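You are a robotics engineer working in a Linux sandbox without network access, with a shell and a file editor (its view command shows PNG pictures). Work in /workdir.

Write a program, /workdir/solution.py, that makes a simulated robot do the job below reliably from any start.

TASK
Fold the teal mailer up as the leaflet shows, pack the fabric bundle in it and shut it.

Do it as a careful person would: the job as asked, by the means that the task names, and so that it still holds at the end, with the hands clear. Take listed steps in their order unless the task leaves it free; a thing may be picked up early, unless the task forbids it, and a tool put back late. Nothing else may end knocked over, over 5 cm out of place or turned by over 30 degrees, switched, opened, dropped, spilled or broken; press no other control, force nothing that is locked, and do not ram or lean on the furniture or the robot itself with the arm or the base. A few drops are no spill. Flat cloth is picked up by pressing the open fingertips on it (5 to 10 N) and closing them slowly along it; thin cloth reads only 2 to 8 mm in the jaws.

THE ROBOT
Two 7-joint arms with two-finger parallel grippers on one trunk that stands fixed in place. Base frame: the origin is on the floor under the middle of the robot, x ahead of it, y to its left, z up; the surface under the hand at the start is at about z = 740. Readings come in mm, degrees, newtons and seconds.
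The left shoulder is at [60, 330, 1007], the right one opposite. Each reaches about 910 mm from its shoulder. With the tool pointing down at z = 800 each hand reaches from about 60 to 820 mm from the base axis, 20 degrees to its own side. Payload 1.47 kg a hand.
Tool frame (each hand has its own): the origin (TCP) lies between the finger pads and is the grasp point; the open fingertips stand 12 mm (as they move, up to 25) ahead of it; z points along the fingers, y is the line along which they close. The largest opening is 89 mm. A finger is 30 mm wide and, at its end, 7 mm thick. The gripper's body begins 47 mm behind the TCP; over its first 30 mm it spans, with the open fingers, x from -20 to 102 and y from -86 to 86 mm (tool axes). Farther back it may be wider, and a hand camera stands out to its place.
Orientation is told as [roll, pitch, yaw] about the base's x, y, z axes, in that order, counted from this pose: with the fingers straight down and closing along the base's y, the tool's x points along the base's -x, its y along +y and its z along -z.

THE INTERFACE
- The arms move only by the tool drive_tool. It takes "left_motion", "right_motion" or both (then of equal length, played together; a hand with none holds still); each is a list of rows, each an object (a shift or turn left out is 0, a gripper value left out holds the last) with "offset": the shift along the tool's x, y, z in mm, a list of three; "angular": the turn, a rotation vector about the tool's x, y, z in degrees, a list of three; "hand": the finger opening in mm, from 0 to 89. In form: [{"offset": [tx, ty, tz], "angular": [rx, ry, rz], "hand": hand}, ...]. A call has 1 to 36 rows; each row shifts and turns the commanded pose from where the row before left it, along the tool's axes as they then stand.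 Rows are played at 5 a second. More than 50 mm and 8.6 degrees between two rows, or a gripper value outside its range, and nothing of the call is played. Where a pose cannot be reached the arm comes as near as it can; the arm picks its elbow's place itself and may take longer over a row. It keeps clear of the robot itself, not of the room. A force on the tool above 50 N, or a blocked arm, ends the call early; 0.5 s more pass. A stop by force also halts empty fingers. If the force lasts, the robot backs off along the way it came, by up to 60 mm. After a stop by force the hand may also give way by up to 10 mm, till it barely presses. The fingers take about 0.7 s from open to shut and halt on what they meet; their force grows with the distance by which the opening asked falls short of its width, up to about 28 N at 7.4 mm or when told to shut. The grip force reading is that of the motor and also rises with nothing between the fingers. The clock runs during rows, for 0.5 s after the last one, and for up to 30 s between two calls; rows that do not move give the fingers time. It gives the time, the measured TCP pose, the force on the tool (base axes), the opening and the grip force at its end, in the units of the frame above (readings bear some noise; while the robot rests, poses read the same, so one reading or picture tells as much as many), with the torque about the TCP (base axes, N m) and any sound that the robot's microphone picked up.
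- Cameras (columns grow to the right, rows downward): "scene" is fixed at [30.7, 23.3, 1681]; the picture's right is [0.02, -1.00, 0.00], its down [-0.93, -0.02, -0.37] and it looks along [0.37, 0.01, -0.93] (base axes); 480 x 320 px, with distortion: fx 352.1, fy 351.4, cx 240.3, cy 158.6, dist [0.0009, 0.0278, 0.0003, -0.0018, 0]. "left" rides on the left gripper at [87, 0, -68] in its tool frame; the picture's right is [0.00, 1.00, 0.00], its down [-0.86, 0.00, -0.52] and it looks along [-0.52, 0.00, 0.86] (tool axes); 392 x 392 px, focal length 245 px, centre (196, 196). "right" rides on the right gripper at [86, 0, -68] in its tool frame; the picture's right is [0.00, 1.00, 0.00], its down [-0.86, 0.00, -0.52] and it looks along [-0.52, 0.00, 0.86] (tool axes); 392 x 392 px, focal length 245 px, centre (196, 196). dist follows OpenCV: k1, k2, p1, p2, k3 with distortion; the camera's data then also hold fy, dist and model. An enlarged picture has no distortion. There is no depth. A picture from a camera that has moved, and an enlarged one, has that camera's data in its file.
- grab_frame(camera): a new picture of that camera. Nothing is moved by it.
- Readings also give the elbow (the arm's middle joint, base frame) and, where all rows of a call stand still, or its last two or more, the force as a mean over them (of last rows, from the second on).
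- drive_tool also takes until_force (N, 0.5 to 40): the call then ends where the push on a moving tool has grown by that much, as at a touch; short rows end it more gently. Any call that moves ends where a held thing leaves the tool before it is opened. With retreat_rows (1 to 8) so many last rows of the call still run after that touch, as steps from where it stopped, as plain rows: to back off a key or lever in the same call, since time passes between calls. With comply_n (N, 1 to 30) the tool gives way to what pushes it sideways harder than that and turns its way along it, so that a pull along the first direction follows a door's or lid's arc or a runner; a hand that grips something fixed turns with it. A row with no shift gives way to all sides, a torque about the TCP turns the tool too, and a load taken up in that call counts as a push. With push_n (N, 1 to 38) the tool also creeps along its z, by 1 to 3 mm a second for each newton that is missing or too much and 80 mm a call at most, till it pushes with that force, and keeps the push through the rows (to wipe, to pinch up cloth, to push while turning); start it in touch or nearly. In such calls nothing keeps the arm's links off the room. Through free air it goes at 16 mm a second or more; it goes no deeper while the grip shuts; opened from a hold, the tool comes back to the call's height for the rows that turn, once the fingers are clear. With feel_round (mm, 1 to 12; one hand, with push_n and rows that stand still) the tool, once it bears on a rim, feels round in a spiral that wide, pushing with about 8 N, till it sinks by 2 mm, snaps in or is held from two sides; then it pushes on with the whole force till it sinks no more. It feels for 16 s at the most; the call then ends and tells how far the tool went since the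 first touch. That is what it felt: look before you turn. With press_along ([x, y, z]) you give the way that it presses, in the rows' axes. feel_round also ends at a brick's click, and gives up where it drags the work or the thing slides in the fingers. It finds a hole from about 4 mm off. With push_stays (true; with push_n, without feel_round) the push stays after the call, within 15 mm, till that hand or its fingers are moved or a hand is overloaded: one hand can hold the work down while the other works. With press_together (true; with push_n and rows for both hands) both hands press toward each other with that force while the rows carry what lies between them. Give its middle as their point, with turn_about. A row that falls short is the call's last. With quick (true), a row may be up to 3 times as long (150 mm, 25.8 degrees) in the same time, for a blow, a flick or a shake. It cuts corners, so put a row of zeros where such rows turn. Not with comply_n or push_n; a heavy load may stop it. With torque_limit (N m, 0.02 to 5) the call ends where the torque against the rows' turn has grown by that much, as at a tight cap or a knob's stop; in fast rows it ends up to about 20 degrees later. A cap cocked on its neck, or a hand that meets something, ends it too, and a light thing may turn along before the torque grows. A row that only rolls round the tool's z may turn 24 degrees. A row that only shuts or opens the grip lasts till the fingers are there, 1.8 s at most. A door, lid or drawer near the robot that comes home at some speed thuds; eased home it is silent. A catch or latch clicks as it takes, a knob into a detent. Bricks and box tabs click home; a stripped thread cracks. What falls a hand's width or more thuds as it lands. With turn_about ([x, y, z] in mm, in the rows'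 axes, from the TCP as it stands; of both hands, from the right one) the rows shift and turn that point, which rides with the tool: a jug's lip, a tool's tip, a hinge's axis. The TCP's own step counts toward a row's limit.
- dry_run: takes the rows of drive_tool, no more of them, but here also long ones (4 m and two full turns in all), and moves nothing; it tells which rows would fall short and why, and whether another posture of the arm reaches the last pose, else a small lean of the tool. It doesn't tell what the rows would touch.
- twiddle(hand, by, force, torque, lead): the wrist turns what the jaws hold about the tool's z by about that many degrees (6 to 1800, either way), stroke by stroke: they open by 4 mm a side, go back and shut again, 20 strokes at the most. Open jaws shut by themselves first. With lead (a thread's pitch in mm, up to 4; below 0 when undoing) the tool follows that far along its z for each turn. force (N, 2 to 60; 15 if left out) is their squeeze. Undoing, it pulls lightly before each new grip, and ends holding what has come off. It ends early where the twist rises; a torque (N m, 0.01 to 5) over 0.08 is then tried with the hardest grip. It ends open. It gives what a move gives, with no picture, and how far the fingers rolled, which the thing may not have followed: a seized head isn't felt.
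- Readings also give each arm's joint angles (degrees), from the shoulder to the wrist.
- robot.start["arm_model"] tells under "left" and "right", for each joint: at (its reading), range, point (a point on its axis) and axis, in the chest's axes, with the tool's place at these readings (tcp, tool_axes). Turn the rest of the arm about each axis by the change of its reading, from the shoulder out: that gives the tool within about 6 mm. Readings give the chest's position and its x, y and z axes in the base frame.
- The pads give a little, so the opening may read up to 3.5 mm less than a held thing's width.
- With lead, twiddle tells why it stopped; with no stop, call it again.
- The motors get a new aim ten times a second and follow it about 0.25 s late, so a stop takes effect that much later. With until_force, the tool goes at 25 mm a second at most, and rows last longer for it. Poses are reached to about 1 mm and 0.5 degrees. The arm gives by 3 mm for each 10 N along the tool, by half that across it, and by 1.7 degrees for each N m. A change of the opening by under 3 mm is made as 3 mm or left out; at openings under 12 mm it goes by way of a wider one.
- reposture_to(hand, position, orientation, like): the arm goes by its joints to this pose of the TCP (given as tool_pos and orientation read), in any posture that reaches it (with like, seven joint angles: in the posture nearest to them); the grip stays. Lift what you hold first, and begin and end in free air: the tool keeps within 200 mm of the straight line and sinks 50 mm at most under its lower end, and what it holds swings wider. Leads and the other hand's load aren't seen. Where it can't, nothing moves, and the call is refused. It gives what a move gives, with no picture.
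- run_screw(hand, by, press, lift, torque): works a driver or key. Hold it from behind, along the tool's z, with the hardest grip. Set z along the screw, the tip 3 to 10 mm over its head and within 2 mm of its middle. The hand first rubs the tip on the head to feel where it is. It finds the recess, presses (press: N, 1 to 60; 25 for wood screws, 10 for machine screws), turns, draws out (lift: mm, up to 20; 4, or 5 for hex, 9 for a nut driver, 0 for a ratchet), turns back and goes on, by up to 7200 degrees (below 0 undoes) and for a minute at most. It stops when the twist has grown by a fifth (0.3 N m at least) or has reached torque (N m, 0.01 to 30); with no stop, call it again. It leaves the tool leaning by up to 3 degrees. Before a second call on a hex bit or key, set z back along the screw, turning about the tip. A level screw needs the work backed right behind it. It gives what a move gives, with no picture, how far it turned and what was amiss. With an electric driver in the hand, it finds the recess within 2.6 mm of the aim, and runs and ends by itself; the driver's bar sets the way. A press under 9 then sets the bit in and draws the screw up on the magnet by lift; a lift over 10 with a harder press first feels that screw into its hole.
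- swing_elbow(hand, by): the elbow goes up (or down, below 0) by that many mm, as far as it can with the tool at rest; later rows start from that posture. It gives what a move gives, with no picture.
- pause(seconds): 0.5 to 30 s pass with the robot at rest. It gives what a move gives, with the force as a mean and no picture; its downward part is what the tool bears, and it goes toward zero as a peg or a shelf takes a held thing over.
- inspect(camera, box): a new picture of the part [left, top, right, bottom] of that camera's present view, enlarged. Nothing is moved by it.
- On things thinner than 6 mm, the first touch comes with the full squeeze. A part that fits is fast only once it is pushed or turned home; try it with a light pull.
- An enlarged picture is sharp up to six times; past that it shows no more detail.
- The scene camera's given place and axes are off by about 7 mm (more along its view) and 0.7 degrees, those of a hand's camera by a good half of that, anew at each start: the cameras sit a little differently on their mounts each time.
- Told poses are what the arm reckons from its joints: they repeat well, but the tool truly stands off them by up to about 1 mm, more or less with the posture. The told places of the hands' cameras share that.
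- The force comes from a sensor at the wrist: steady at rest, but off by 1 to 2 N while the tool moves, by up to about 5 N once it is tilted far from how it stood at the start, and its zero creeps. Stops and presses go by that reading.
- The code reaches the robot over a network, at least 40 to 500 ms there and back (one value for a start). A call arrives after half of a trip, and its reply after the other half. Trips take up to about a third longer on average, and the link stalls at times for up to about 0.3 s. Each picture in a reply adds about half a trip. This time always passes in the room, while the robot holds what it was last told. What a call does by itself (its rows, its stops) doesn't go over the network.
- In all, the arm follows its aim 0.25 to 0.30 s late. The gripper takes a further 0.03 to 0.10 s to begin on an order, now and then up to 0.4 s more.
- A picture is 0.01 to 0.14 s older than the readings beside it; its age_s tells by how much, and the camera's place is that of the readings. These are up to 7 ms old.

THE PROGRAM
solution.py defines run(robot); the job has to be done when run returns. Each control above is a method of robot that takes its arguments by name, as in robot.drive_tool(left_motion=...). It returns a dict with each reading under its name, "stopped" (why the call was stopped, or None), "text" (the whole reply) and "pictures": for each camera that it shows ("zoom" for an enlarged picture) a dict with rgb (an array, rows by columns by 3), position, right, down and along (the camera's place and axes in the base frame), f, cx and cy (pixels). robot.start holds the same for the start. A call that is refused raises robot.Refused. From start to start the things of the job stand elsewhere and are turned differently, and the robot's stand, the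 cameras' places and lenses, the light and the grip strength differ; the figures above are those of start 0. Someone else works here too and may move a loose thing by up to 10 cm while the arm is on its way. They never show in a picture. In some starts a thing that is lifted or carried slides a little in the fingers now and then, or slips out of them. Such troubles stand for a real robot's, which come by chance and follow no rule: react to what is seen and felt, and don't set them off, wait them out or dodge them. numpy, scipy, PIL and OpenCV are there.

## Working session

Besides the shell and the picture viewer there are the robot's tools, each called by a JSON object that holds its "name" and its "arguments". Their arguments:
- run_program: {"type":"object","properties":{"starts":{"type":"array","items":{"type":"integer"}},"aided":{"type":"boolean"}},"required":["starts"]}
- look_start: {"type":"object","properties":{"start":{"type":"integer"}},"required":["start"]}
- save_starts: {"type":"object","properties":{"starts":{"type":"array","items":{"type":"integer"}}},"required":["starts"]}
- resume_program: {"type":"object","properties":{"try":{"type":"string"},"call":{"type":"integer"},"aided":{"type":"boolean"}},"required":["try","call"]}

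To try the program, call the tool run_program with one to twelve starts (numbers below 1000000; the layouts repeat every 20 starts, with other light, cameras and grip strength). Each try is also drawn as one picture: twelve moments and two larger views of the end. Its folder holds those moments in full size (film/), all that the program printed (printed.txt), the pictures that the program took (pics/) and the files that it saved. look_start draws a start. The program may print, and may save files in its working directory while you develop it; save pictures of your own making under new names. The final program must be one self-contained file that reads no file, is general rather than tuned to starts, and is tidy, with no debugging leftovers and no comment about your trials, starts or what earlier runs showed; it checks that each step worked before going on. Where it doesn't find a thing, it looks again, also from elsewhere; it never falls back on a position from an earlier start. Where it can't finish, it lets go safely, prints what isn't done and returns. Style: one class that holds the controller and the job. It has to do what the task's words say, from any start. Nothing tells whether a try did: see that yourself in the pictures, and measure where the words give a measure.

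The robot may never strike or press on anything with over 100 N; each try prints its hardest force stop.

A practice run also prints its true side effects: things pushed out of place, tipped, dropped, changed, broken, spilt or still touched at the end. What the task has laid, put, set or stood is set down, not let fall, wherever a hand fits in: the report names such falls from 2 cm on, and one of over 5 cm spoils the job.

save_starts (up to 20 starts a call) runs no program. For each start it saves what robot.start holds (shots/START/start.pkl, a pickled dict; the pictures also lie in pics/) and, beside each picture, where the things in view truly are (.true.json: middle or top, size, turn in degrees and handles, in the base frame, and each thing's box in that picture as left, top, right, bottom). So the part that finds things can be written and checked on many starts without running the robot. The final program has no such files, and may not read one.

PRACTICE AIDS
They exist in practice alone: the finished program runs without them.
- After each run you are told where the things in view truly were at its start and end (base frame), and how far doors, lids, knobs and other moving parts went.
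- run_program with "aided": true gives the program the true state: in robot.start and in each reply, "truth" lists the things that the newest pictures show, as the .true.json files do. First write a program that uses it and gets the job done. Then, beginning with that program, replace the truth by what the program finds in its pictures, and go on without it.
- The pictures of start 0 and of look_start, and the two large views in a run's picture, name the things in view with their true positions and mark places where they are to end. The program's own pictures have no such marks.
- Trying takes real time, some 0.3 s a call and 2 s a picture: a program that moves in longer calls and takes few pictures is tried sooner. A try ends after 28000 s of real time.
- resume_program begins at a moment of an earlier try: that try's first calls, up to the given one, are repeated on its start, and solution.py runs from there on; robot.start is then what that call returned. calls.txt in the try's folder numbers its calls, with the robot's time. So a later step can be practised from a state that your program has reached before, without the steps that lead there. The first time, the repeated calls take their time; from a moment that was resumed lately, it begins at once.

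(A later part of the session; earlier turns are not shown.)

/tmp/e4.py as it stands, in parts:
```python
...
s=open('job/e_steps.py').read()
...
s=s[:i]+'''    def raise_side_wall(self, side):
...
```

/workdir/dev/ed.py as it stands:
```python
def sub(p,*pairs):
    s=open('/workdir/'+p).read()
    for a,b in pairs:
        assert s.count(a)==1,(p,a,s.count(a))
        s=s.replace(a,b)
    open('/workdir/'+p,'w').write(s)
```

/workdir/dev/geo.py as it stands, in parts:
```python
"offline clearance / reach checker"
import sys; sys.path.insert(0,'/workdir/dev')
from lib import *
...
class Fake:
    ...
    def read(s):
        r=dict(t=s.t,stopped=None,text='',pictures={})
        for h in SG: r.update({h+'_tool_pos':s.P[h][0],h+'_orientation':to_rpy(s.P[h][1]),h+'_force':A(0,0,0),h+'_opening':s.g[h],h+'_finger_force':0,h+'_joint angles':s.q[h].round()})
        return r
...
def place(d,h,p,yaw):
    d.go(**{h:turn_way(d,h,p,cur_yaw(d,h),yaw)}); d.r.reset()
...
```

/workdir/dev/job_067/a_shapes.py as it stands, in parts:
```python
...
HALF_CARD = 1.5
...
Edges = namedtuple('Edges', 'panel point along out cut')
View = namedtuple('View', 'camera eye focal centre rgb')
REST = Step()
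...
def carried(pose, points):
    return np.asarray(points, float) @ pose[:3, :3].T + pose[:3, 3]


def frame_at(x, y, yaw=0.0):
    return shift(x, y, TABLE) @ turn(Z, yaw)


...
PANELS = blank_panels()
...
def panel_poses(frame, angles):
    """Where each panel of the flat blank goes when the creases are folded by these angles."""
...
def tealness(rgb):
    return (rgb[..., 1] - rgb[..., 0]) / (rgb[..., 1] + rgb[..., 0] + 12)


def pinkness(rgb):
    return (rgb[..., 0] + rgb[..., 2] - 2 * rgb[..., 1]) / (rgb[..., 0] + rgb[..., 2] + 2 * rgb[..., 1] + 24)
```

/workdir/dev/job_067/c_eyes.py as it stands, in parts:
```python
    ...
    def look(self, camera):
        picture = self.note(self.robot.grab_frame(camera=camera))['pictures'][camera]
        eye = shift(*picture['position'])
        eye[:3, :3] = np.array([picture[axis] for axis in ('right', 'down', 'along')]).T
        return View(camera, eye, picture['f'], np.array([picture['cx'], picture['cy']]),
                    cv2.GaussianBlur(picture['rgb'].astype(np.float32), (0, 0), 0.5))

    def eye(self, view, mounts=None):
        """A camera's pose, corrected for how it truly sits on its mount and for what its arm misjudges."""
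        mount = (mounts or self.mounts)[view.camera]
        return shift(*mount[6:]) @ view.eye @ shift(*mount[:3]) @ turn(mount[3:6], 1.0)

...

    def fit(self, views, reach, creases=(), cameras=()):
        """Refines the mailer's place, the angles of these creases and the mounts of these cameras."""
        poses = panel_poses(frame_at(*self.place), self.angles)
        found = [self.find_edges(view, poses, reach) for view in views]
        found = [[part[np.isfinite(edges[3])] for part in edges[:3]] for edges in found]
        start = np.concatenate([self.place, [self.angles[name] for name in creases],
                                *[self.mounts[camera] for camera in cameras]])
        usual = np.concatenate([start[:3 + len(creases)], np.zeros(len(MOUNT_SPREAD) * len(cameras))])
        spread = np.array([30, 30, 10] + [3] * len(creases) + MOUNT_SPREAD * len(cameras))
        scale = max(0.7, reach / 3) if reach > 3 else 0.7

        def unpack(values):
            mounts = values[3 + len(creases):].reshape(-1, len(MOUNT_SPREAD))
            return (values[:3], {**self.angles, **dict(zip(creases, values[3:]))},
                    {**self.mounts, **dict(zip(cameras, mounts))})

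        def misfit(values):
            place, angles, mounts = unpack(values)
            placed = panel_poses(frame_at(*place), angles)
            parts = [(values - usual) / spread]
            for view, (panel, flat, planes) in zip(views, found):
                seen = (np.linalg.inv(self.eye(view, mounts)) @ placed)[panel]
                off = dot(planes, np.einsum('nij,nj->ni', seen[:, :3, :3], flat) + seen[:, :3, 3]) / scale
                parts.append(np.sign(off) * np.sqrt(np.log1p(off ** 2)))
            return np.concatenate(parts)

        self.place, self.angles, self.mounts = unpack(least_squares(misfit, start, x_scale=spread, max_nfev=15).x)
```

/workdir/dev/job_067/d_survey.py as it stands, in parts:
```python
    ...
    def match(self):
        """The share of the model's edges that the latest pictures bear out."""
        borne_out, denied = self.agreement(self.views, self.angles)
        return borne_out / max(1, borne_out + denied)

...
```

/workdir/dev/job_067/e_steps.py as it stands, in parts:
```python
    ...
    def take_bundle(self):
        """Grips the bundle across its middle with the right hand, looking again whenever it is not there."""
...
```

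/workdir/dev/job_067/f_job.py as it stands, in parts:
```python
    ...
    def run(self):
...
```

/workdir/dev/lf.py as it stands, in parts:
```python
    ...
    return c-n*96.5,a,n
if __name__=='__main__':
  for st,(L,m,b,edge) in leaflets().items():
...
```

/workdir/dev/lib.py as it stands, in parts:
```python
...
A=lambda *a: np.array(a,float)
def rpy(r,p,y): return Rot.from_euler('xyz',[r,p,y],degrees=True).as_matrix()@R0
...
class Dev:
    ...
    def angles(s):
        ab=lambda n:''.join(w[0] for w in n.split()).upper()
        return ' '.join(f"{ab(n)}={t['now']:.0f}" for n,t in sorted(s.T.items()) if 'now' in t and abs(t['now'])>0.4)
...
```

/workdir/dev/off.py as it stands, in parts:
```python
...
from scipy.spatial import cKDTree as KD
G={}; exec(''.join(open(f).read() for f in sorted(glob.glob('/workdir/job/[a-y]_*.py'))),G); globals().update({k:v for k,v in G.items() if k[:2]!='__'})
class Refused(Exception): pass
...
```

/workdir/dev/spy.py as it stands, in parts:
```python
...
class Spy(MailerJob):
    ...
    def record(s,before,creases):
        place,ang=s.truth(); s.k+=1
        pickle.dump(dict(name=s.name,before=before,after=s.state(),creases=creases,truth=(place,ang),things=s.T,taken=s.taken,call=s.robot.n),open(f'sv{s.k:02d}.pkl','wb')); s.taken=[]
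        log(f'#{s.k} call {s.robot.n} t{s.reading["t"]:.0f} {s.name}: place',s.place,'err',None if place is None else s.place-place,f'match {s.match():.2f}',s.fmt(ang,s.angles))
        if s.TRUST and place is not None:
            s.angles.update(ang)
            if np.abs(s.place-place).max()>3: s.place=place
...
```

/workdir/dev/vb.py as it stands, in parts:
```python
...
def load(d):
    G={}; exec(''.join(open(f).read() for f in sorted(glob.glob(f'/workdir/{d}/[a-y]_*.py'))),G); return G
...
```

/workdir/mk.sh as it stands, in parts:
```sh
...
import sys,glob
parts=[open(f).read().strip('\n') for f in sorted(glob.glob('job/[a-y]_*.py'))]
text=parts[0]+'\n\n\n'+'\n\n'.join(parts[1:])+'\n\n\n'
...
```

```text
truly, at the end (base frame, mm): teal mailer inside top [366.0, -1.0, 743.0], turned -89.0 degrees; teal mailer left wall top middle [361.0, 99.0, 789.0], turned to 89.2 degrees (shut 90.0, open 0.0); teal mailer left lid wing middle [360.0, 91.0, 769.0], turned to 88.6 degrees (shut 90.0, open 0.0); teal mailer right wall top middle [364.0, -102.0, 789.0], turned to 88.5 degrees (shut 90.0, open 0.0); teal mailer left outer wall middle [361.0, 102.0, 765.0], turned to 89.4 degrees (shut 90.0, open 0.0); teal mailer left inner wall middle [361.0, 95.0, 766.0], turned to 90.0 degrees (shut 90.0, open 0.0); teal mailer lid middle [363.0, -1.0, 786.0], turned to 91.0 degrees (shut 90.0, open 0.0); teal mailer right lid wing middle [363.0, -94.0, 769.0], turned to 88.6 degrees (shut 90.0, open 0.0); teal mailer right outer wall middle [364.0, -105.0, 765.0], turned to 89.4 degrees (shut 90.0, open 0.0); teal mailer right inner wall middle [364.0, -98.0, 766.0], turned to 90.7 degrees (shut 90.0, open 0.0); teal mailer back wall middle [416.0, -1.0, 765.0], turned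 to 91.5 degrees (shut 90.0, open 0.0); teal mailer front wall middle [308.0, -2.0, 765.0], turned to 88.9 degrees (shut 90.0, open 0.0); teal mailer tuck flap middle [311.0, -2.0, 764.0], turned to 88.5 degrees (shut 90.0, open 0.0); leaflet middle [713.0, 170.0, 873.0], turned -81.0 degrees
truly, parts that move: teal mailer left back ear turns from 90 (shut) to 0 (open) degrees: 0 at the start, -65.8 to 122.3 on the way, 89.4 at the end; teal mailer left lid wing turns from 90 (shut) to 0 (open) degrees: 0 at the start, 0 to 88.6 on the way, 88.6 at the end; teal mailer left outer wall turns from 90 (shut) to 0 (open) degrees: 0 at the start, 0 to 90.6 on the way, 89.4 at the end; teal mailer left wall top turns from 90 (shut) to 0 (open) degrees: 0 at the start, 0 to 90.8 on the way, 89.2 at the end; teal mailer left inner wall turns from 90 (shut) to 0 (open) degrees: 0 at the start, 0 to 110.2 on the way, 90 at the end; teal mailer back wall turns from 90 (shut) to 0 (open) degrees: -0 at the start, -0 to 159.9 on the way, 91.5 at the end; teal mailer lid turns from 90 (shut) to 0 (open) degrees: -0 at the start, -17.3 to 91 on the way, 91 at the end; teal mailer left front ear turns from 90 (shut) to 0 (open) degrees: -0 at the start, -74.1 to 152.4 on the way, 89.4 at the end
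The mailer is folded, packed and shut.

start 112: the program ran to its end; ended at 764 s after 322 calls; force stops 0; side effects: none; picture: runs/067_start112/film.png
truly, at the start (base frame, mm): teal mailer middle [353.0, 68.0, 741.0], turned -62.0 degrees; fabric bundle middle [438.0, -305.0, 755.0], turned -49.0 degrees; teal mailer inside top [356.0, 70.0, 743.0], turned -62.0 degrees; teal mailer back wall middle [421.0, 104.0, 741.0], turned to -0.0 degrees (shut 90.0, open 0.0); teal mailer lid middle [488.0, 139.0, 741.0], turned to -0.0 degrees (shut 90.0, open 0.0); teal mailer left lid wing middle [439.0, 236.0, 741.0], turned to 0.0 degrees (shut 90.0, open 0.0); teal mailer left back ear middle [363.0, 212.0, 741.0], turned to 0.0 degrees (shut 90.0, open 0.0); teal mailer tuck flap middle [553.0, 173.0, 741.0], turned to -0.0 degrees (shut 90.0, open 0.0); teal mailer right lid wing middle [540.0, 44.0, 741.0], turned to 0.0 degrees (shut 90.0, open 0.0); teal mailer left outer wall middle [294.0, 180.0, 741.0], turned to 0.0 degrees (shut 90.0, open 0.0); teal mailer right back ear middle [477.0, -6.0, 741.0], turned to 0.0 degrees (shut 90.0, open 0.0); teal mailer left wall top middle [281.0, 204.0, 741.0], turned to 0.0 degrees (shut 90.0, open 0.0); teal mailer right inner wall middle [436.0, -92.0, 741.0], turned to 0.0 degrees (shut 90.0, open 0.0); teal mailer right wall top middle [424.0, -68.0, 741.0], turned to 0.0 degrees (shut 90.0, open 0.0); teal mailer left inner wall middle [269.0, 227.0, 741.0], turned to 0.0 degrees (shut 90.0, open 0.0); teal mailer front wall middle [284.0, 32.0, 741.0], turned to 0.0 degrees (shut 90.0, open 0.0)
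truly, at the end (base frame, mm): teal mailer inside top [372.0, -1.0, 743.0], turned -89.0 degrees; teal mailer left wall top middle [366.0, 100.0, 789.0], turned to 87.9 degrees (shut 90.0, open 0.0); teal mailer left lid wing middle [366.0, 92.0, 769.0], turned to 88.6 degrees (shut 90.0, open 0.0); teal mailer right wall top middle [370.0, -101.0, 789.0], turned to 89.3 degrees (shut 90.0, open 0.0); teal mailer left outer wall middle [366.0, 103.0, 765.0], turned to 89.4 degrees (shut 90.0, open 0.0); teal mailer left inner wall middle [366.0, 96.0, 766.0], turned to 91.2 degrees (shut 90.0, open 0.0); teal mailer lid middle [368.0, -1.0, 786.0], turned to 91.2 degrees (shut 90.0, open 0.0); teal mailer right lid wing middle [369.0, -93.0, 769.0], turned to 88.9 degrees (shut 90.0, open 0.0); teal mailer right outer wall middle [370.0, -104.0, 765.0], turned to 89.4 degrees (shut 90.0, open 0.0); teal mailer right inner wall middle [369.0, -97.0, 766.0], turned to 89.8 degrees (shut 90.0, open 0.0); teal mailer back wall middle [421.0, 0.0, 765.0], turned to 91.3 degrees (shut 90.0, open 0.0); teal mailer front wall middle [314.0, -2.0, 765.0], turned to 89.2 degrees (shut 90.0, open 0.0); leaflet middle [770.0, 72.0, 873.0], turned -79.0 degrees
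truly, parts that move: teal mailer back wall turns from 90 (shut) to 0 (open) degrees: -0 at the start, -0 to 158.1 on the way, 91.3 at the end; teal mailer lid turns from 90 (shut) to 0 (open) degrees: -0 at the start, -18 to 91.3 on the way, 91.2 at the end; teal mailer left lid wing turns from 90 (shut) to 0 (open) degrees: 0 at the start, 0 to 88.6 on the way, 88.6 at the end; teal mailer left back ear turns from 90 (shut) to 0 (open) degrees: 0 at the start, -59.1 to 117.1 on the way, 89.4 at the end; teal mailer tuck flap turns from 90 (shut) to 0 (open) degrees: -0 at the start, -0 to 113.3 on the way, 88.2 at the end; teal mailer right lid wing turns from 90 (shut) to 0 (open) degrees: 0 at the start, 0 to 89 on the way, 88.9 at the end; teal mailer left outer wall turns from 90 (shut) to 0 (open) degrees: 0 at the start, 0 to 90.6 on the way, 89.4 at the end; teal mailer right back ear turns from 90 (shut) to 0 (open) degrees: 0 at the start, -59.1 to 120.1 on the way, 89.5 at the end
The mailer is folded, packed and shut.

start 113: the program ran to its end; ended at 753 s after 317 calls; force stops 2, the hardest at 50 N; side effects: none; picture: runs/067_start113/film.png
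truly, at the start (base frame, mm): teal mailer middle [366.0, 114.0, 741.0], turned -62.0 degrees; fabric bundle middle [477.0, -174.0, 755.0], turned -153.0 degrees; teal mailer inside top [370.0, 116.0, 743.0], turned -62.0 degrees; teal mailer right inner wall middle [450.0, -46.0, 741.0], turned to 0.0 degrees (shut 90.0, open 0.0); teal mailer tuck flap middle [567.0, 218.0, 741.0], turned to -0.0 degrees (shut 90.0, open 0.0); teal mailer left lid wing middle [454.0, 282.0, 741.0], turned to 0.0 degrees (shut 90.0, open 0.0); teal mailer right wall top middle [438.0, -23.0, 741.0], turned to 0.0 degrees (shut 90.0, open 0.0); teal mailer right outer wall middle [425.0, 1.0, 741.0], turned to 0.0 degrees (shut 90.0, open 0.0); teal mailer right front ear middle [356.0, -31.0, 741.0], turned to -0.0 degrees (shut 90.0, open 0.0); teal mailer lid middle [503.0, 185.0, 741.0], turned to -0.0 degrees (shut 90.0, open 0.0); teal mailer right back ear middle [491.0, 40.0, 741.0], turned to 0.0 degrees (shut 90.0, open 0.0); teal mailer left back ear middle [377.0, 258.0, 741.0], turned to 0.0 degrees (shut 90.0, open 0.0); teal mailer back wall middle [435.0, 150.0, 741.0], turned to -0.0 degrees (shut 90.0, open 0.0); teal mailer right lid wing middle [554.0, 89.0, 741.0], turned to 0.0 degrees (shut 90.0, open 0.0); leaflet middle [775.0, 95.0, 873.0], turned -79.0 degrees; teal mailer front wall middle [298.0, 78.0, 741.0], turned to 0.0 degrees (shut 90.0, open 0.0)
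truly, at the end (base frame, mm): teal mailer inside top [376.0, 0.0, 743.0], turned -90.0 degrees; teal mailer left wall top middle [371.0, 100.0, 789.0], turned to 86.2 degrees (shut 90.0, open 0.0); teal mailer left lid wing middle [371.0, 91.0, 769.0], turned to 90.1 degrees (shut 90.0, open 0.0); teal mailer right wall top middle [372.0, -101.0, 789.0], turned to 87.7 degrees (shut 90.0, open 0.0); teal mailer left outer wall middle [371.0, 103.0, 765.0], turned to 89.4 degrees (shut 90.0, open 0.0); teal mailer left inner wall middle [371.0, 96.0, 766.0], turned to 92.9 degrees (shut 90.0, open 0.0); teal mailer lid middle [372.0, -1.0, 786.0], turned to 91.1 degrees (shut 90.0, open 0.0); teal mailer right lid wing middle [372.0, -93.0, 769.0], turned to 88.6 degrees (shut 90.0, open 0.0); teal mailer right outer wall middle [372.0, -104.0, 765.0], turned to 89.4 degrees (shut 90.0, open 0.0); teal mailer right inner wall middle [372.0, -97.0, 766.0], turned to 91.5 degrees (shut 90.0, open 0.0); teal mailer back wall middle [425.0, 0.0, 765.0], turned to 91.4 degrees (shut 90.0, open 0.0); teal mailer front wall middle [317.0, -1.0, 765.0], turned to 89.1 degrees (shut 90.0, open 0.0); leaflet middle [775.0, 95.0, 873.0], turned -79.0 degrees
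truly, parts that move: teal mailer right inner wall turns from 90 (shut) to 0 (open) degrees: 0 at the start, 0 to 109.6 on the way, 91.5 at the end; teal mailer tuck flap turns from 90 (shut) to 0 (open) degrees: -0 at the start, -0.7 to 111.6 on the way, 88.3 at the end; teal mailer left lid wing turns from 90 (shut) to 0 (open) degrees: 0 at the start, 0 to 90.2 on the way, 90.1 at the end; teal mailer right wall top turns from 90 (shut) to 0 (open) degrees: 0 at the start, -0.4 to 88.4 on the way, 87.7 at the end; teal mailer right outer wall turns from 90 (shut) to 0 (open) degrees: 0 at the start, -0.5 to 90.6 on the way, 89.4 at the end; teal mailer right front ear turns from 90 (shut) to 0 (open) degrees: -0 at the start, -70 to 149.6 on the way, 89.4 at the end; teal mailer lid turns from 90 (shut) to 0 (open) degrees: -0 at the start, -17.9 to 91.2 on the way, 91.1 at the end; teal mailer right back ear turns from 90 (shut) to 0 (open) degrees: 0 at the start, -72.6 to 118 on the way, 89.5 at the end
The mailer is folded, packed and shut.

start 116: the program ran to its end; ended at 795 s after 326 calls; force stops 0; side effects: none; picture: runs/067_start116/film.png
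truly, at the start (base frame, mm): teal mailer middle [328.0, 89.0, 741.0], turned -101.0 degrees; fabric bundle middle [381.0, -181.0, 755.0], turned 26.0 degrees; teal mailer inside top [332.0, 88.0, 743.0], turned -101.0 degrees; teal mailer right lid wing middle [460.0, -46.0, 741.0], turned to 0.0 degrees (shut 90.0, open 0.0); teal mailer right back ear middle [380.0, -46.0, 741.0], turned to 0.0 degrees (shut 90.0, open 0.0); teal mailer left back ear middle [425.0, 196.0, 741.0], turned to 0.0 degrees (shut 90.0, open 0.0); teal mailer left lid wing middle [500.0, 167.0, 741.0], turned to 0.0 degrees (shut 90.0, open 0.0); teal mailer back wall middle [404.0, 75.0, 741.0], turned to -0.0 degrees (shut 90.0, open 0.0); teal mailer left outer wall middle [351.0, 214.0, 741.0], turned to 0.0 degrees (shut 90.0, open 0.0); teal mailer right inner wall middle [295.0, -88.0, 741.0], turned to 0.0 degrees (shut 90.0, open 0.0); teal mailer left wall top middle [356.0, 240.0, 741.0], turned to 0.0 degrees (shut 90.0, open 0.0); teal mailer right wall top middle [299.0, -63.0, 741.0], turned to 0.0 degrees (shut 90.0, open 0.0); teal mailer lid middle [478.0, 61.0, 741.0], turned to -0.0 degrees (shut 90.0, open 0.0); teal mailer right outer wall middle [304.0, -36.0, 741.0], turned to 0.0 degrees (shut 90.0, open 0.0); teal mailer left inner wall middle [360.0, 266.0, 741.0], turned to 0.0 degrees (shut 90.0, open 0.0); teal mailer tuck flap middle [550.0, 47.0, 741.0], turned to -0.0 degrees (shut 90.0, open 0.0)
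truly, at the end (base frame, mm): teal mailer inside top [374.0, 2.0, 743.0], turned -90.0 degrees; teal mailer left wall top middle [369.0, 102.0, 789.0], turned to 88.3 degrees (shut 90.0, open 0.0); teal mailer left lid wing middle [368.0, 94.0, 769.0], turned to 88.6 degrees (shut 90.0, open 0.0); teal mailer right wall top middle [370.0, -99.0, 788.0], turned to 90.7 degrees (shut 90.0, open 0.0); teal mailer left outer wall middle [369.0, 105.0, 765.0], turned to 89.4 degrees (shut 90.0, open 0.0); teal mailer left inner wall middle [369.0, 98.0, 766.0], turned to 90.8 degrees (shut 90.0, open 0.0); teal mailer lid middle [370.0, 1.0, 786.0], turned to 91.0 degrees (shut 90.0, open 0.0); teal mailer right lid wing middle [370.0, -91.0, 769.0], turned to 88.6 degrees (shut 90.0, open 0.0); teal mailer right outer wall middle [370.0, -102.0, 765.0], turned to 89.4 degrees (shut 90.0, open 0.0); teal mailer right inner wall middle [370.0, -95.0, 765.0], turned to 88.4 degrees (shut 90.0, open 0.0); teal mailer back wall middle [423.0, 2.0, 765.0], turned to 91.5 degrees (shut 90.0, open 0.0); teal mailer front wall middle [315.0, 1.0, 765.0], turned to 89.0 degrees (shut 90.0, open 0.0); teal mailer tuck flap middle [318.0, 1.0, 764.0], turned to 88.4 degrees (shut 90.0, open 0.0); leaflet middle [720.0, 135.0, 873.0], turned -75.0 degrees
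truly, parts that move: teal mailer right lid wing turns from 90 (shut) to 0 (open) degrees: 0 at the start, 0 to 88.6 on the way, 88.6 at the end; teal mailer right back ear turns from 90 (shut) to 0 (open) degrees: 0 at the start, -64.4 to 119.1 on the way, 89.4 at the end; teal mailer left back ear turns from 90 (shut) to 0 (open) degrees: 0 at the start, -64.4 to 118.7 on the way, 89.4 at the end; teal mailer left lid wing turns from 90 (shut) to 0 (open) degrees: 0 at the start, 0 to 88.6 on the way, 88.6 at the end; teal mailer back wall turns from 90 (shut) to 0 (open) degrees: -0 at the start, -0 to 159.7 on the way, 91.5 at the end; teal mailer left outer wall turns from 90 (shut) to 0 (open) degrees: 0 at the start, 0 to 90.6 on the way, 89.4 at the end; teal mailer right inner wall turns from 90 (shut) to 0 (open) degrees: 0 at the start, 0 to 100.8 on the way, 88.4 at the end; teal mailer left wall top turns from 90 (shut) to 0 (open) degrees: 0 at the start, 0 to 89.8 on the way, 88.3 at the end
The mailer is folded, packed and shut.
```

```bash
cd /workdir; cat runs/067_start106/printed.txt; tail -42 runs/067_start106/calls.txt | cut -c1-110; ls runs/067_start106/pics | tail -12
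```

```text
The mailer is folded, packed and shut.
293 714.9 s grab_frame
294 717.2 s drive_tool
295 718.6 s drive_tool
296 722.7 s reposture_to
297 724.9 s drive_tool
298 730.1 s drive_tool
299 732.3 s drive_tool
300 733.1 s drive_tool
301 733.2 s grab_frame
302 733.2 s grab_frame
303 739.9 s drive_tool
304 741.7 s drive_tool
305 749.3 s drive_tool
306 751.7 s drive_tool
307 752.5 s drive_tool
308 752.6 s grab_frame
309 752.7 s grab_frame
310 758.4 s drive_tool
311 760.9 s drive_tool
312 762.6 s drive_tool
313 765.1 s drive_tool
314 766.3 s drive_tool
315 767.9 s drive_tool
316 769.9 s drive_tool
317 772.7 s drive_tool
318 773.9 s drive_tool
319 775.1 s drive_tool
320 776.3 s drive_tool
321 777.5 s drive_tool
322 778.8 s drive_tool
323 780.0 s drive_tool
324 781.2 s drive_tool
325 783.0 s drive_tool
326 784.2 s drive_tool
327 787.0 s drive_tool
328 787.8 s drive_tool
329 787.8 s grab_frame
330 787.9 s grab_frame
331 791.6 s drive_tool
332 792.4 s drive_tool
333 792.5 s grab_frame
334 792.5 s grab_frame
354_left.json
354_left.png
355_right.json
355_right.png
376_left.json
376_left.png
377_right.json
377_right.png
380_left.json
380_left.png
381_right.json
381_right.png
```

View /workdir/runs/067_start106/film.png

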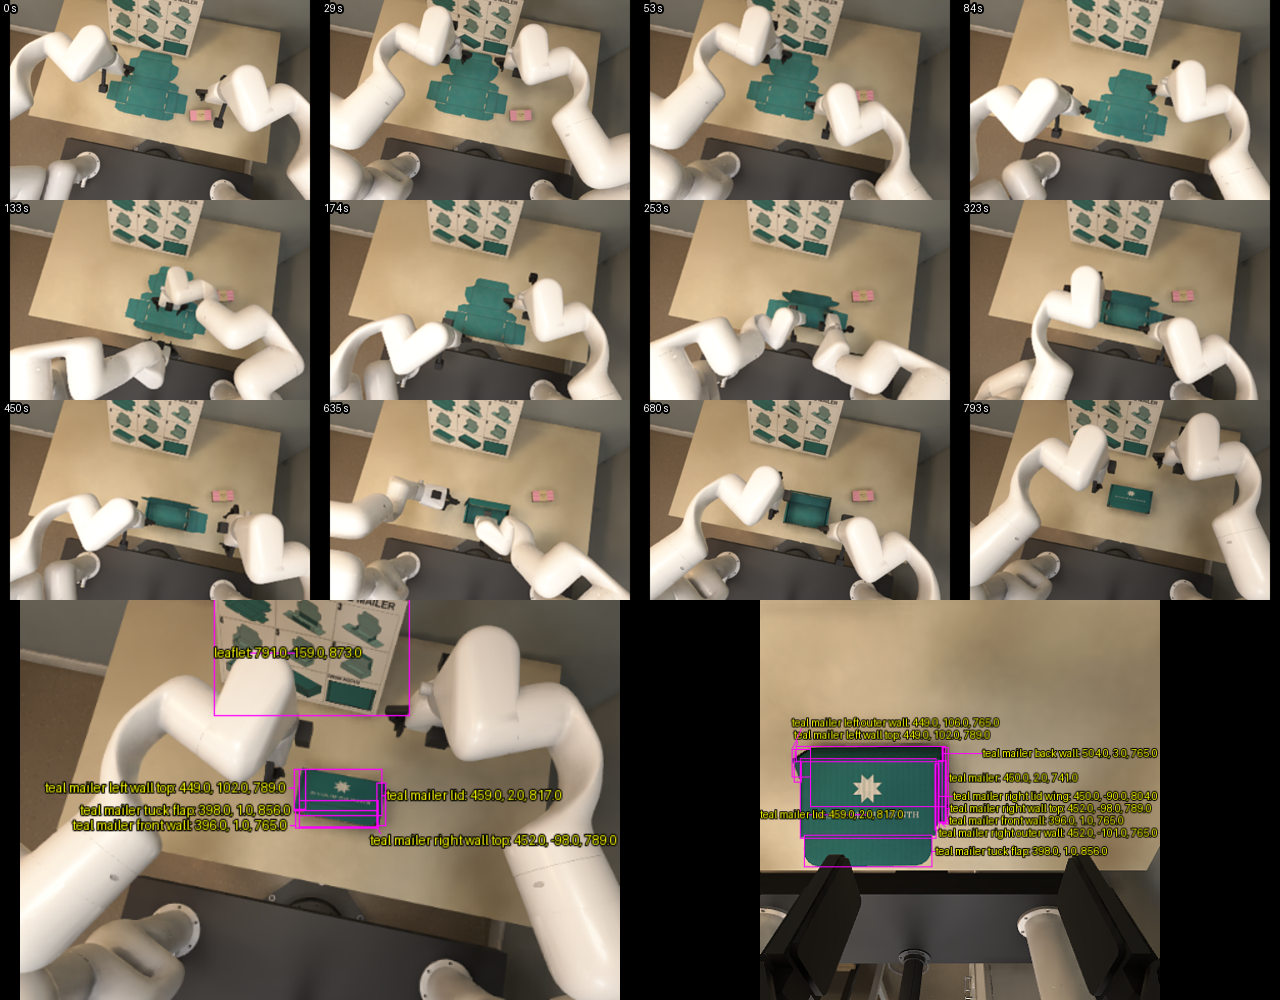

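```bash
cd /workdir; ls runs/067_start106/pics/*.png | tail -12 | xargs -n1 basename | tr '\n' ' '; python3 - <<'E'
import glob,json
from PIL import Image,ImageDraw
F=sorted(glob.glob('/workdir/runs/067_start106/pics/*.png'))[-10:]
W=Image.new('RGB',(392*5,392*2))
for i,f in enumerate(F):
    im=Image.open(f).convert('RGB'); ImageDraw.Draw(im).text((4,4),f.split('/')[-1],fill=(255,255,0)); W.paste(im,(392*(i//2),392*(i%2)))
    print(f[-14:],json.load(open(f[:-3]+'json'))['position'])
W.save('/tmp/w106.png')
E
```

```text
327_right.png 330_right.png 337_left.png 338_right.png 347_left.png 348_right.png 354_left.png 355_right.png 376_left.png 377_right.png 380_left.png 381_right.png s/337_left.png [386.2, 215.6, 1068.2]
/338_right.png [220.1, -122.2, 1069.1]
s/347_left.png [389.9, 216.0, 1067.7]
/348_right.png [556.4, -122.2, 1068.3]
s/354_left.png [389.6, 215.8, 1067.9]
/355_right.png [556.9, -123.1, 1067.6]
s/376_left.png [398.8, 215.0, 1068.3]
/377_right.png [565.7, -122.3, 1067.7]
s/380_left.png [470.5, 213.9, 1118.2]
/381_right.png [637.1, -124.0, 1118.9]
```

View /tmp/w106.png

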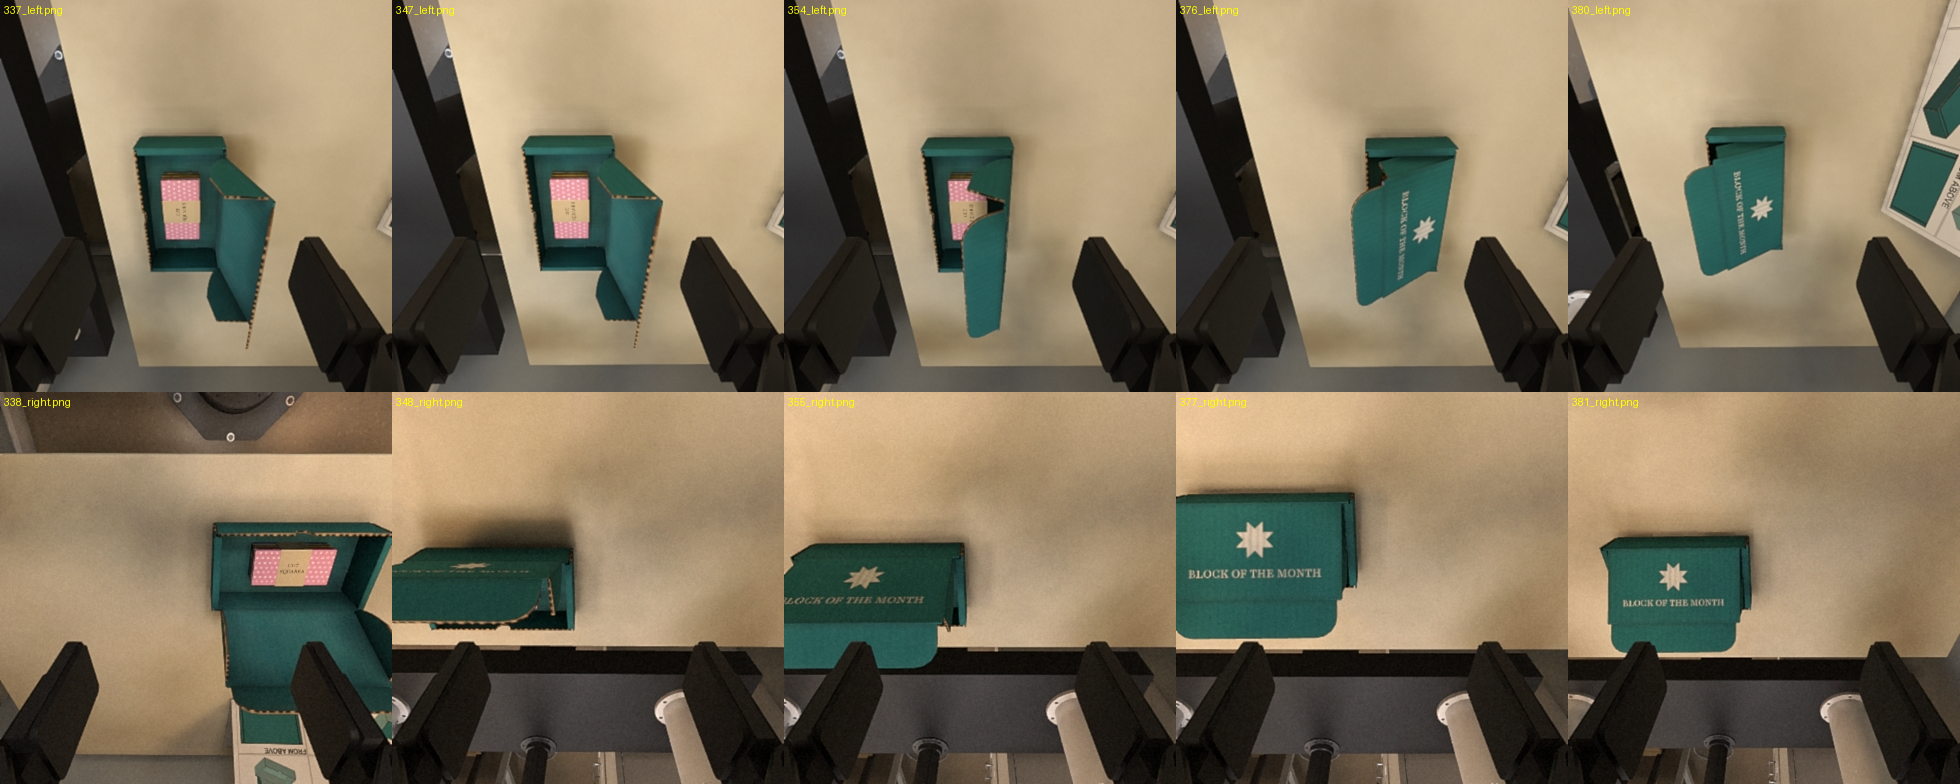

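```bash
cd /workdir; cat > dev/rp.py <<'E'
"replays the vision of an unaided run from its pictures: rp.py RUN [first step to print]"
import sys,pickle,os; sys.path.insert(0,'/workdir/dev')
import geo,json,glob,numpy as np
from PIL import Image
from geo import A,Rot,rpy
G={}; exec('\n'.join(open(f).read() for f in sorted(glob.glob(os.environ.get('JOB','/workdir/job')+'/[a-y]_*.py'))),G); globals().update({k:v for k,v in G.items() if k[:2]!='__'})
np.set_printoptions(precision=1,suppress=True,linewidth=200)
AB={n:''.join(w[0] for w in n.split()).upper() for n in PANELS}
class Refused(Exception): pass
class Tape(geo.Fake):
    def __init__(s,run):
        super().__init__(); s.Refused=Refused; s.F=[f for f in sorted(glob.glob(f'/workdir/runs/{run}/pics/*.png')) if not f.split('/')[-1].startswith('000')]; s.last=[]
    def drive_tool(s,left_motion=None,right_motion=None,**kw):
        for h,m in (('left',left_motion),('right',right_motion)):
            for r in m or ():
                p,R=s.P[h]; s.P[h]=(p+R@A(*r['offset']),R@Rot.from_rotvec(r['angular'],degrees=True).as_matrix()); s.g[h]=r.get('hand',s.g[h])
        return s.read()
    def reposture_to(s,hand,position,orientation,like): s.P[hand]=(A(*position),rpy(*orientation)); return s.read()
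    def grab_frame(s,camera):
        if not s.F or camera not in s.F[0].split('/')[-1]: raise SystemExit(f'tape differs: {camera} {s.F[:1]}')
        f=s.F.pop(0); s.last.append(f.split('/')[-1][:3]); j=json.load(open(f[:-3]+'json')); j['rgb']=np.array(Image.open(f).convert('RGB'))
        return {**s.read(),'pictures':{camera:j}}
class Replay(MailerJob):
    def push(s,*a): pass
    def even_out(s,*a): pass
    def overbend(s,*a): pass
    def seat_on_edge(s,*a): return -2
    def opening(s,h): return 52 if super().opening(h)==36 else max(3,super().opening(h))
    def steps(s):
        for st in super().steps(): s.name=st[0]; yield st
    def survey(s,hoped):
        before=pickle.loads(pickle.dumps((s.place,s.angles))); s.robot.last=[]
        try: super().survey(hoped)
        finally:
            s.log.append(dict(name=s.name,before=before,hoped=hoped,after=(s.place.copy(),dict(s.angles)),views=[tuple(v) for v in s.views],mounts=s.mounts,pics=s.robot.last))
            print(s.name,s.robot.last,s.place,f'match {s.match():.2f}',*[f'{AB[n]}={s.angles[n]:.0f}' for n in ('front wall','back wall','lid','tuck','left wing','right wing')],flush=True)
if __name__=='__main__':
    J=Replay(Tape(sys.argv[1])); J.log=[]
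    try: J.run()
    finally: pickle.dump(J.log,open(f'/tmp/rp_{sys.argv[1]}.pkl','wb'))
E
cat runs/067_start106/pics/354_left.json | head -c 600; echo; time python3 dev/rp.py 067_start106 | tail -9
```

```text
{"position": [389.6, 215.8, 1067.9], "right": [1.0, 0.001, -0.0045], "down": [0.0032, -0.8559, 0.5172], "along": [-0.0034, -0.5172, -0.8559], "f": 245.3, "cx": 196.0, "cy": 196.0, "age_s": 0.022}
raise the left wall ['191', '192'] [365.3   1.    0.2] match 0.89 FW=80 BW=81 L=1 T=0 LW=0 RW=0
square the walls ['201', '202'] [364.4   1.2   0.2] match 0.87 FW=86 BW=91 L=0 T=0 LW=0 RW=0
roll the left wall in ['220', '221'] [364.3   0.6   0.5] match 0.91 FW=87 BW=91 L=-0 T=0 LW=0 RW=0
raise the right wall ['245', '246'] [364.9   3.6   1.4] match 0.88 FW=87 BW=90 L=-1 T=0 LW=0 RW=0
roll the right wall in ['264', '265'] [365.    2.1   0.9] match 0.90 FW=87 BW=90 L=-1 T=0 LW=0 RW=0
fold the tuck ['279', '280'] [365.2   2.6   1. ] match 0.91 FW=88 BW=91 L=-2 T=48 LW=0 RW=0
fold the right wing ['291', '292'] [365.3   2.    1.1] match 0.94 FW=88 BW=91 L=-3 T=48 LW=0 RW=83
fold the left wing ['305', '306'] [365.3   2.9   0.8] match 0.91 FW=89 BW=90 L=-2 T=48 LW=83 RW=83
lean the lid back ['315', '316'] [365.2   3.5   0.7] match 0.81 FW=89 BW=87 L=-11 T=72 LW=83 RW=83tape differs: right ['/workdir/runs/067_start106/pics/337_left.png']

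real	0m54.000s
user	0m55.380s
sys	0m0.684s
```

```bash
cd /workdir; cat dev/vb.py; nproc; python3 - <<'E'
exec(open('/workdir/dev/ed.py').read())
sub('dev/rp.py',("    def steps(s):","""    def take_bundle(s):
        while 'left' not in s.robot.F[0].split('/')[-1]: s.robot.F.pop(0)
    def steps(s):"""))
E
python3 dev/rp.py 067_start106 | tail -6
```

```text
"offline check of spot_bundle on all pictures kept with the surveys"
import pickle,glob,numpy as np,cv2,sys
def load(d):
    G={}; exec(''.join(open(f).read() for f in sorted(glob.glob(f'/workdir/{d}/[a-y]_*.py'))),G); return G
for d in ('dev/job_064','job'):
  G=load(d); res={}
  for run in sorted(glob.glob('/workdir/runs/06[134]_*')):
    prev=None
    for f in sorted(glob.glob(run+'/sv*.pkl')):
        S=pickle.load(open(f,'rb')); J=G['MailerJob'].__new__(G['MailerJob']); J.__dict__.update(S['after'])
        b=S['things'].get('fabric bundle')
        if S['name'].startswith(('clear','pack')):
          for c,p in S['taken']:
            eye=G['shift'](*p['position']); eye[:3,:3]=np.array([p[a] for a in ('right','down','along')]).T
            v=G['View'](c,eye,p['f'],np.array([p['cx'],p['cy']]),cv2.GaussianBlur(p['rgb'].astype(np.float32),(0,0),0.5))
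            kind=c if c=='scene' else 'close' if eye[2,3]<870 else 'mid' if eye[2,3]<990 else 'far'
            r=J.spot_bundle(v)
            e=np.inf if r is None else min(np.linalg.norm(r[:2]-t['centre'][:2]) for t in (b,prev) if t)
            res.setdefault(kind,[]).append(e)
        prev=b or prev
  print(d,{k:(len(v),int(np.isinf(v).sum()),np.round(np.percentile([x for x in v if np.isfinite(x)],[50,90,100]),1).tolist()) for k,v in res.items()})
2
lean the lid back ['315', '316'] [365.2   3.5   0.7] match 0.81 FW=89 BW=87 L=-11 T=72 LW=83 RW=83
pack the bundle ['337', '338'] [368.8   4.    0.3] match 0.82 FW=89 BW=87 L=-12 T=72 LW=83 RW=83
bend the tuck again ['347', '348'] [368.6   3.9   0.3] match 0.90 FW=90 BW=87 L=-12 T=110 LW=83 RW=83
lower the lid ['354', '355'] [377.8   2.9   0.5] match 0.71 FW=90 BW=91 L=91 T=110 LW=83 RW=83
shut the lid ['376', '377', '380', '381'] [449.5   1.4   0.7] match 0.65 FW=91 BW=92 L=90 T=88 LW=83 RW=83
The mailer is folded, packed and shut.
```

```bash
cd /workdir; python3 - <<'E'
exec(open('/workdir/dev/ed.py').read())
sub('job/a_shapes.py',
("View = namedtuple('View', 'camera eye focal centre rgb')","View = namedtuple('View', 'camera eye focal centre rgb teal bare')"),
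("""def pinkness(rgb):""",'''def teal_and_bare(rgb):
    """A picture's teal patches, numbered and with their holes filled, and the pixels that surely show no mailer."""
    teal = cv2.morphologyEx((tealness(rgb) > 0.12).astype(np.uint8), cv2.MORPH_OPEN, np.ones((3, 3)))
    cv2.drawContours(teal, cv2.findContours(teal, cv2.RETR_EXTERNAL, cv2.CHAIN_APPROX_SIMPLE)[0], -1, 1, cv2.FILLED)
    bright = rgb.max(-1) > 0.6 * np.median(rgb.max(-1))
    return cv2.connectedComponents(teal)[1], bright & (teal == 0) & (pinkness(rgb) < 0.05)


def silhouette(view, eye, poses):
    """The pixels that the panels cover."""
    covered = np.zeros(view.teal.shape, np.uint8)
    for pose, panel in zip(np.linalg.inv(eye) @ poses, PANELS.values()):
        seen = carried(pose, [(u, v, HALF_CARD) for u, v in panel.outline])
        pixels = seen[:, :2] / np.maximum(seen[:, 2:], 10) * view.focal + view.centre
        cv2.fillPoly(covered, [pixels.astype(np.int32)], 1)
    return covered


def pinkness(rgb):'''))
sub('job/c_eyes.py',
("""        return View(camera, eye, picture['f'], np.array([picture['cx'], picture['cy']]),
                    cv2.GaussianBlur(picture['rgb'].astype(np.float32), (0, 0), 0.5))
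""","""        rgb = cv2.GaussianBlur(picture['rgb'].astype(np.float32), (0, 0), 0.5)
        return View(camera, eye, picture['f'], np.array([picture['cx'], picture['cy']]), rgb, *teal_and_bare(rgb))
"""),
("""    def fit(self, views""",'''    def unexplained(self, angles):
        """How many pixels show the mailer where its model, folded like this, is not, or the other way round."""
        count, poses = 0, panel_poses(frame_at(*self.place), angles)
        for view in self.views:
            covered = silhouette(view, self.eye(view), poses)
            overlaps = np.bincount(view.teal[covered > 0], minlength=view.teal.max() + 1)
            mailer = (view.teal > 0) & (overlaps > 200)[view.teal]
            count += (mailer & (cv2.dilate(covered, np.ones((9, 9))) == 0)).sum()
            count += (view.bare & (cv2.erode(covered, np.ones((7, 7))) > 0)).sum()
        return count

    def fit(self, views'''))
E
cat > dev/bench.py <<'E'
import sys,pickle,glob,os,numpy as np,cv2,time
os.environ.setdefault('OMP_NUM_THREADS','1'); cv2.setNumThreads(1)
G={}; exec('\n'.join(open(f).read() for f in sorted(glob.glob(os.environ.get('JOB','/workdir/job')+'/[a-y]_*.py'))),G); globals().update({k:v for k,v in G.items() if k[:2]!='__'})
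np.set_printoptions(precision=1,suppress=True,linewidth=200)
AB={n:''.join(w[0] for w in n.split()).upper() for n in PANELS}
class Pic:
    def __init__(s,c,p): s.c,s.p=c,p
    def grab_frame(s,camera): return dict(text='',pictures={camera:s.p})
class B(MailerJob):
    def __init__(s,state,taken):
        s.__dict__.update(pickle.loads(pickle.dumps(state))); s.reading={}; s.clicks=0; s.views=[]
        for c,p in taken[-2:]: s.robot=Pic(c,p); s.views.append(s.look(c))
    def look_round(s,*a,**k): pass
def surveys(pat):
    for run in sorted(glob.glob('/workdir/runs/'+pat)):
        yield os.path.basename(run),[pickle.load(open(f,'rb')) for f in sorted(glob.glob(run+'/sv*.pkl'))]
E
cat > dev/b1.py <<'E'
exec(open('/workdir/dev/bench.py').read())
R={}
for run,SS in surveys('06[3-6]_*'):
    for S in SS:
        J=B(S['after'],S['taken']); t=time.time(); e=J.unexplained(J.angles); dt=time.time()-t
        R.setdefault(S['name'],[]).append((e,run))
for k,v in R.items(): v.sort(); print(f'{k[:24]:24}',len(v),'med',v[len(v)//2][0],'top',[(int(a),b[:3]+b[9:]) for a,b in v[-3:]])
print(dt)
E
python3 dev/b1.py
```

```text
start                    30 med 0 top [(22, '06545'), (24, '06549'), (54, '06446')]
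clear the bundle out of  25 med 0 top [(52, '06679'), (59, '06661'), (81, '06319')]
lay the blank in front o 30 med 5 top [(46, '06549'), (56, '06553'), (69, '06442')]
raise the front wall     30 med 0 top [(1124, '06313'), (1257, '06549'), (1621, '06669')]
crease the front wall    30 med 520 top [(623, '06675'), (625, '06555'), (647, '06441')]
draw the mailer near     30 med 654 top [(740, '06675'), (762, '06558'), (826, '06440')]
fold the back wall       30 med 760 top [(1022, '06663'), (1032, '06553'), (1181, '06669')]
carry the mailer out     30 med 530 top [(943, '06675'), (946, '06313'), (1019, '06314')]
fold the right ears      30 med 679 top [(1482, '06661'), (1539, '06549'), (1786, '06548')]
fold the left ears       30 med 1109 top [(1825, '06555'), (1864, '06663'), (3158, '06313')]
raise the left wall      33 med 1022 top [(2700, '06318'), (2810, '06552'), (3003, '06313')]
square the walls         30 med 405 top [(845, '06318'), (871, '06313'), (977, '06446')]
roll the left wall in    30 med 1191 top [(2124, '06443'), (2346, '06323'), (2388, '06663')]
raise the right wall     32 med 323 top [(766, '06446'), (775, '06553'), (848, '06446')]
roll the right wall in   30 med 879 top [(2072, '06443'), (2207, '06323'), (2301, '06663')]
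fold the tuck            30 med 292 top [(589, '06446'), (648, '06313'), (693, '06314')]
fold the right wing      30 med 328 top [(694, '06313'), (700, '06314'), (784, '06446')]
fold the left wing       30 med 678 top [(905, '06313'), (928, '06558'), (2978, '06669')]
lean the lid back        30 med 634 top [(1850, '06323'), (1885, '06663'), (1940, '06555')]
pack the bundle          32 med 572 top [(1827, '06663'), (1857, '06555'), (2134, '06669')]
lower the lid            52 med 136 top [(1074, '06319'), (1093, '06314'), (1115, '06314')]
shut the lid             24 med 0 top [(0, '06674'), (0, '06675'), (0, '06679')]
bend the tuck again      22 med 1112 top [(1175, '06552'), (1229, '06558'), (1359, '06444')]
0.005345582962036133
```

```bash
cd /workdir; cat > dev/b2.py <<'E'
exec(open('/workdir/dev/bench.py').read())
from PIL import Image
def draw(J,angles=None):
    out=[]; poses=panel_poses(frame_at(*J.place),angles or J.angles)
    for view in J.views:
        cov=silhouette(view,J.eye(view),poses); ov=np.bincount(view.teal[cov>0],minlength=view.teal.max()+1); m=(view.teal>0)&(ov>200)[view.teal]
        im=np.clip(view.rgb,0,255).astype(np.uint8).copy()
        im[m&(cv2.dilate(cov,np.ones((9,9)))==0)]=(255,0,0); im[view.bare&(cv2.erode(cov,np.ones((7,7)))>0)]=(0,0,255)
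        cv2.drawContours(im,cv2.findContours(cov,cv2.RETR_EXTERNAL,cv2.CHAIN_APPROX_NONE)[0],-1,(255,255,0),1); out.append(im)
    return np.vstack(out)
if __name__=='__main__':
  ims=[]
  for run,name in (('066_start69','fold the left wing'),('066_start69','pack'),('064_start44','bend'),('066_start63','roll the right')):
    S=[S for _,SS in surveys(run) for S in SS if S['name'].startswith(name)][-1]; J=B(S['after'],S['taken']); ims.append(draw(J))
  Image.fromarray(np.hstack(ims)).save('/tmp/b2.png')
E
python3 dev/b2.py
```

```text
(no output)
```

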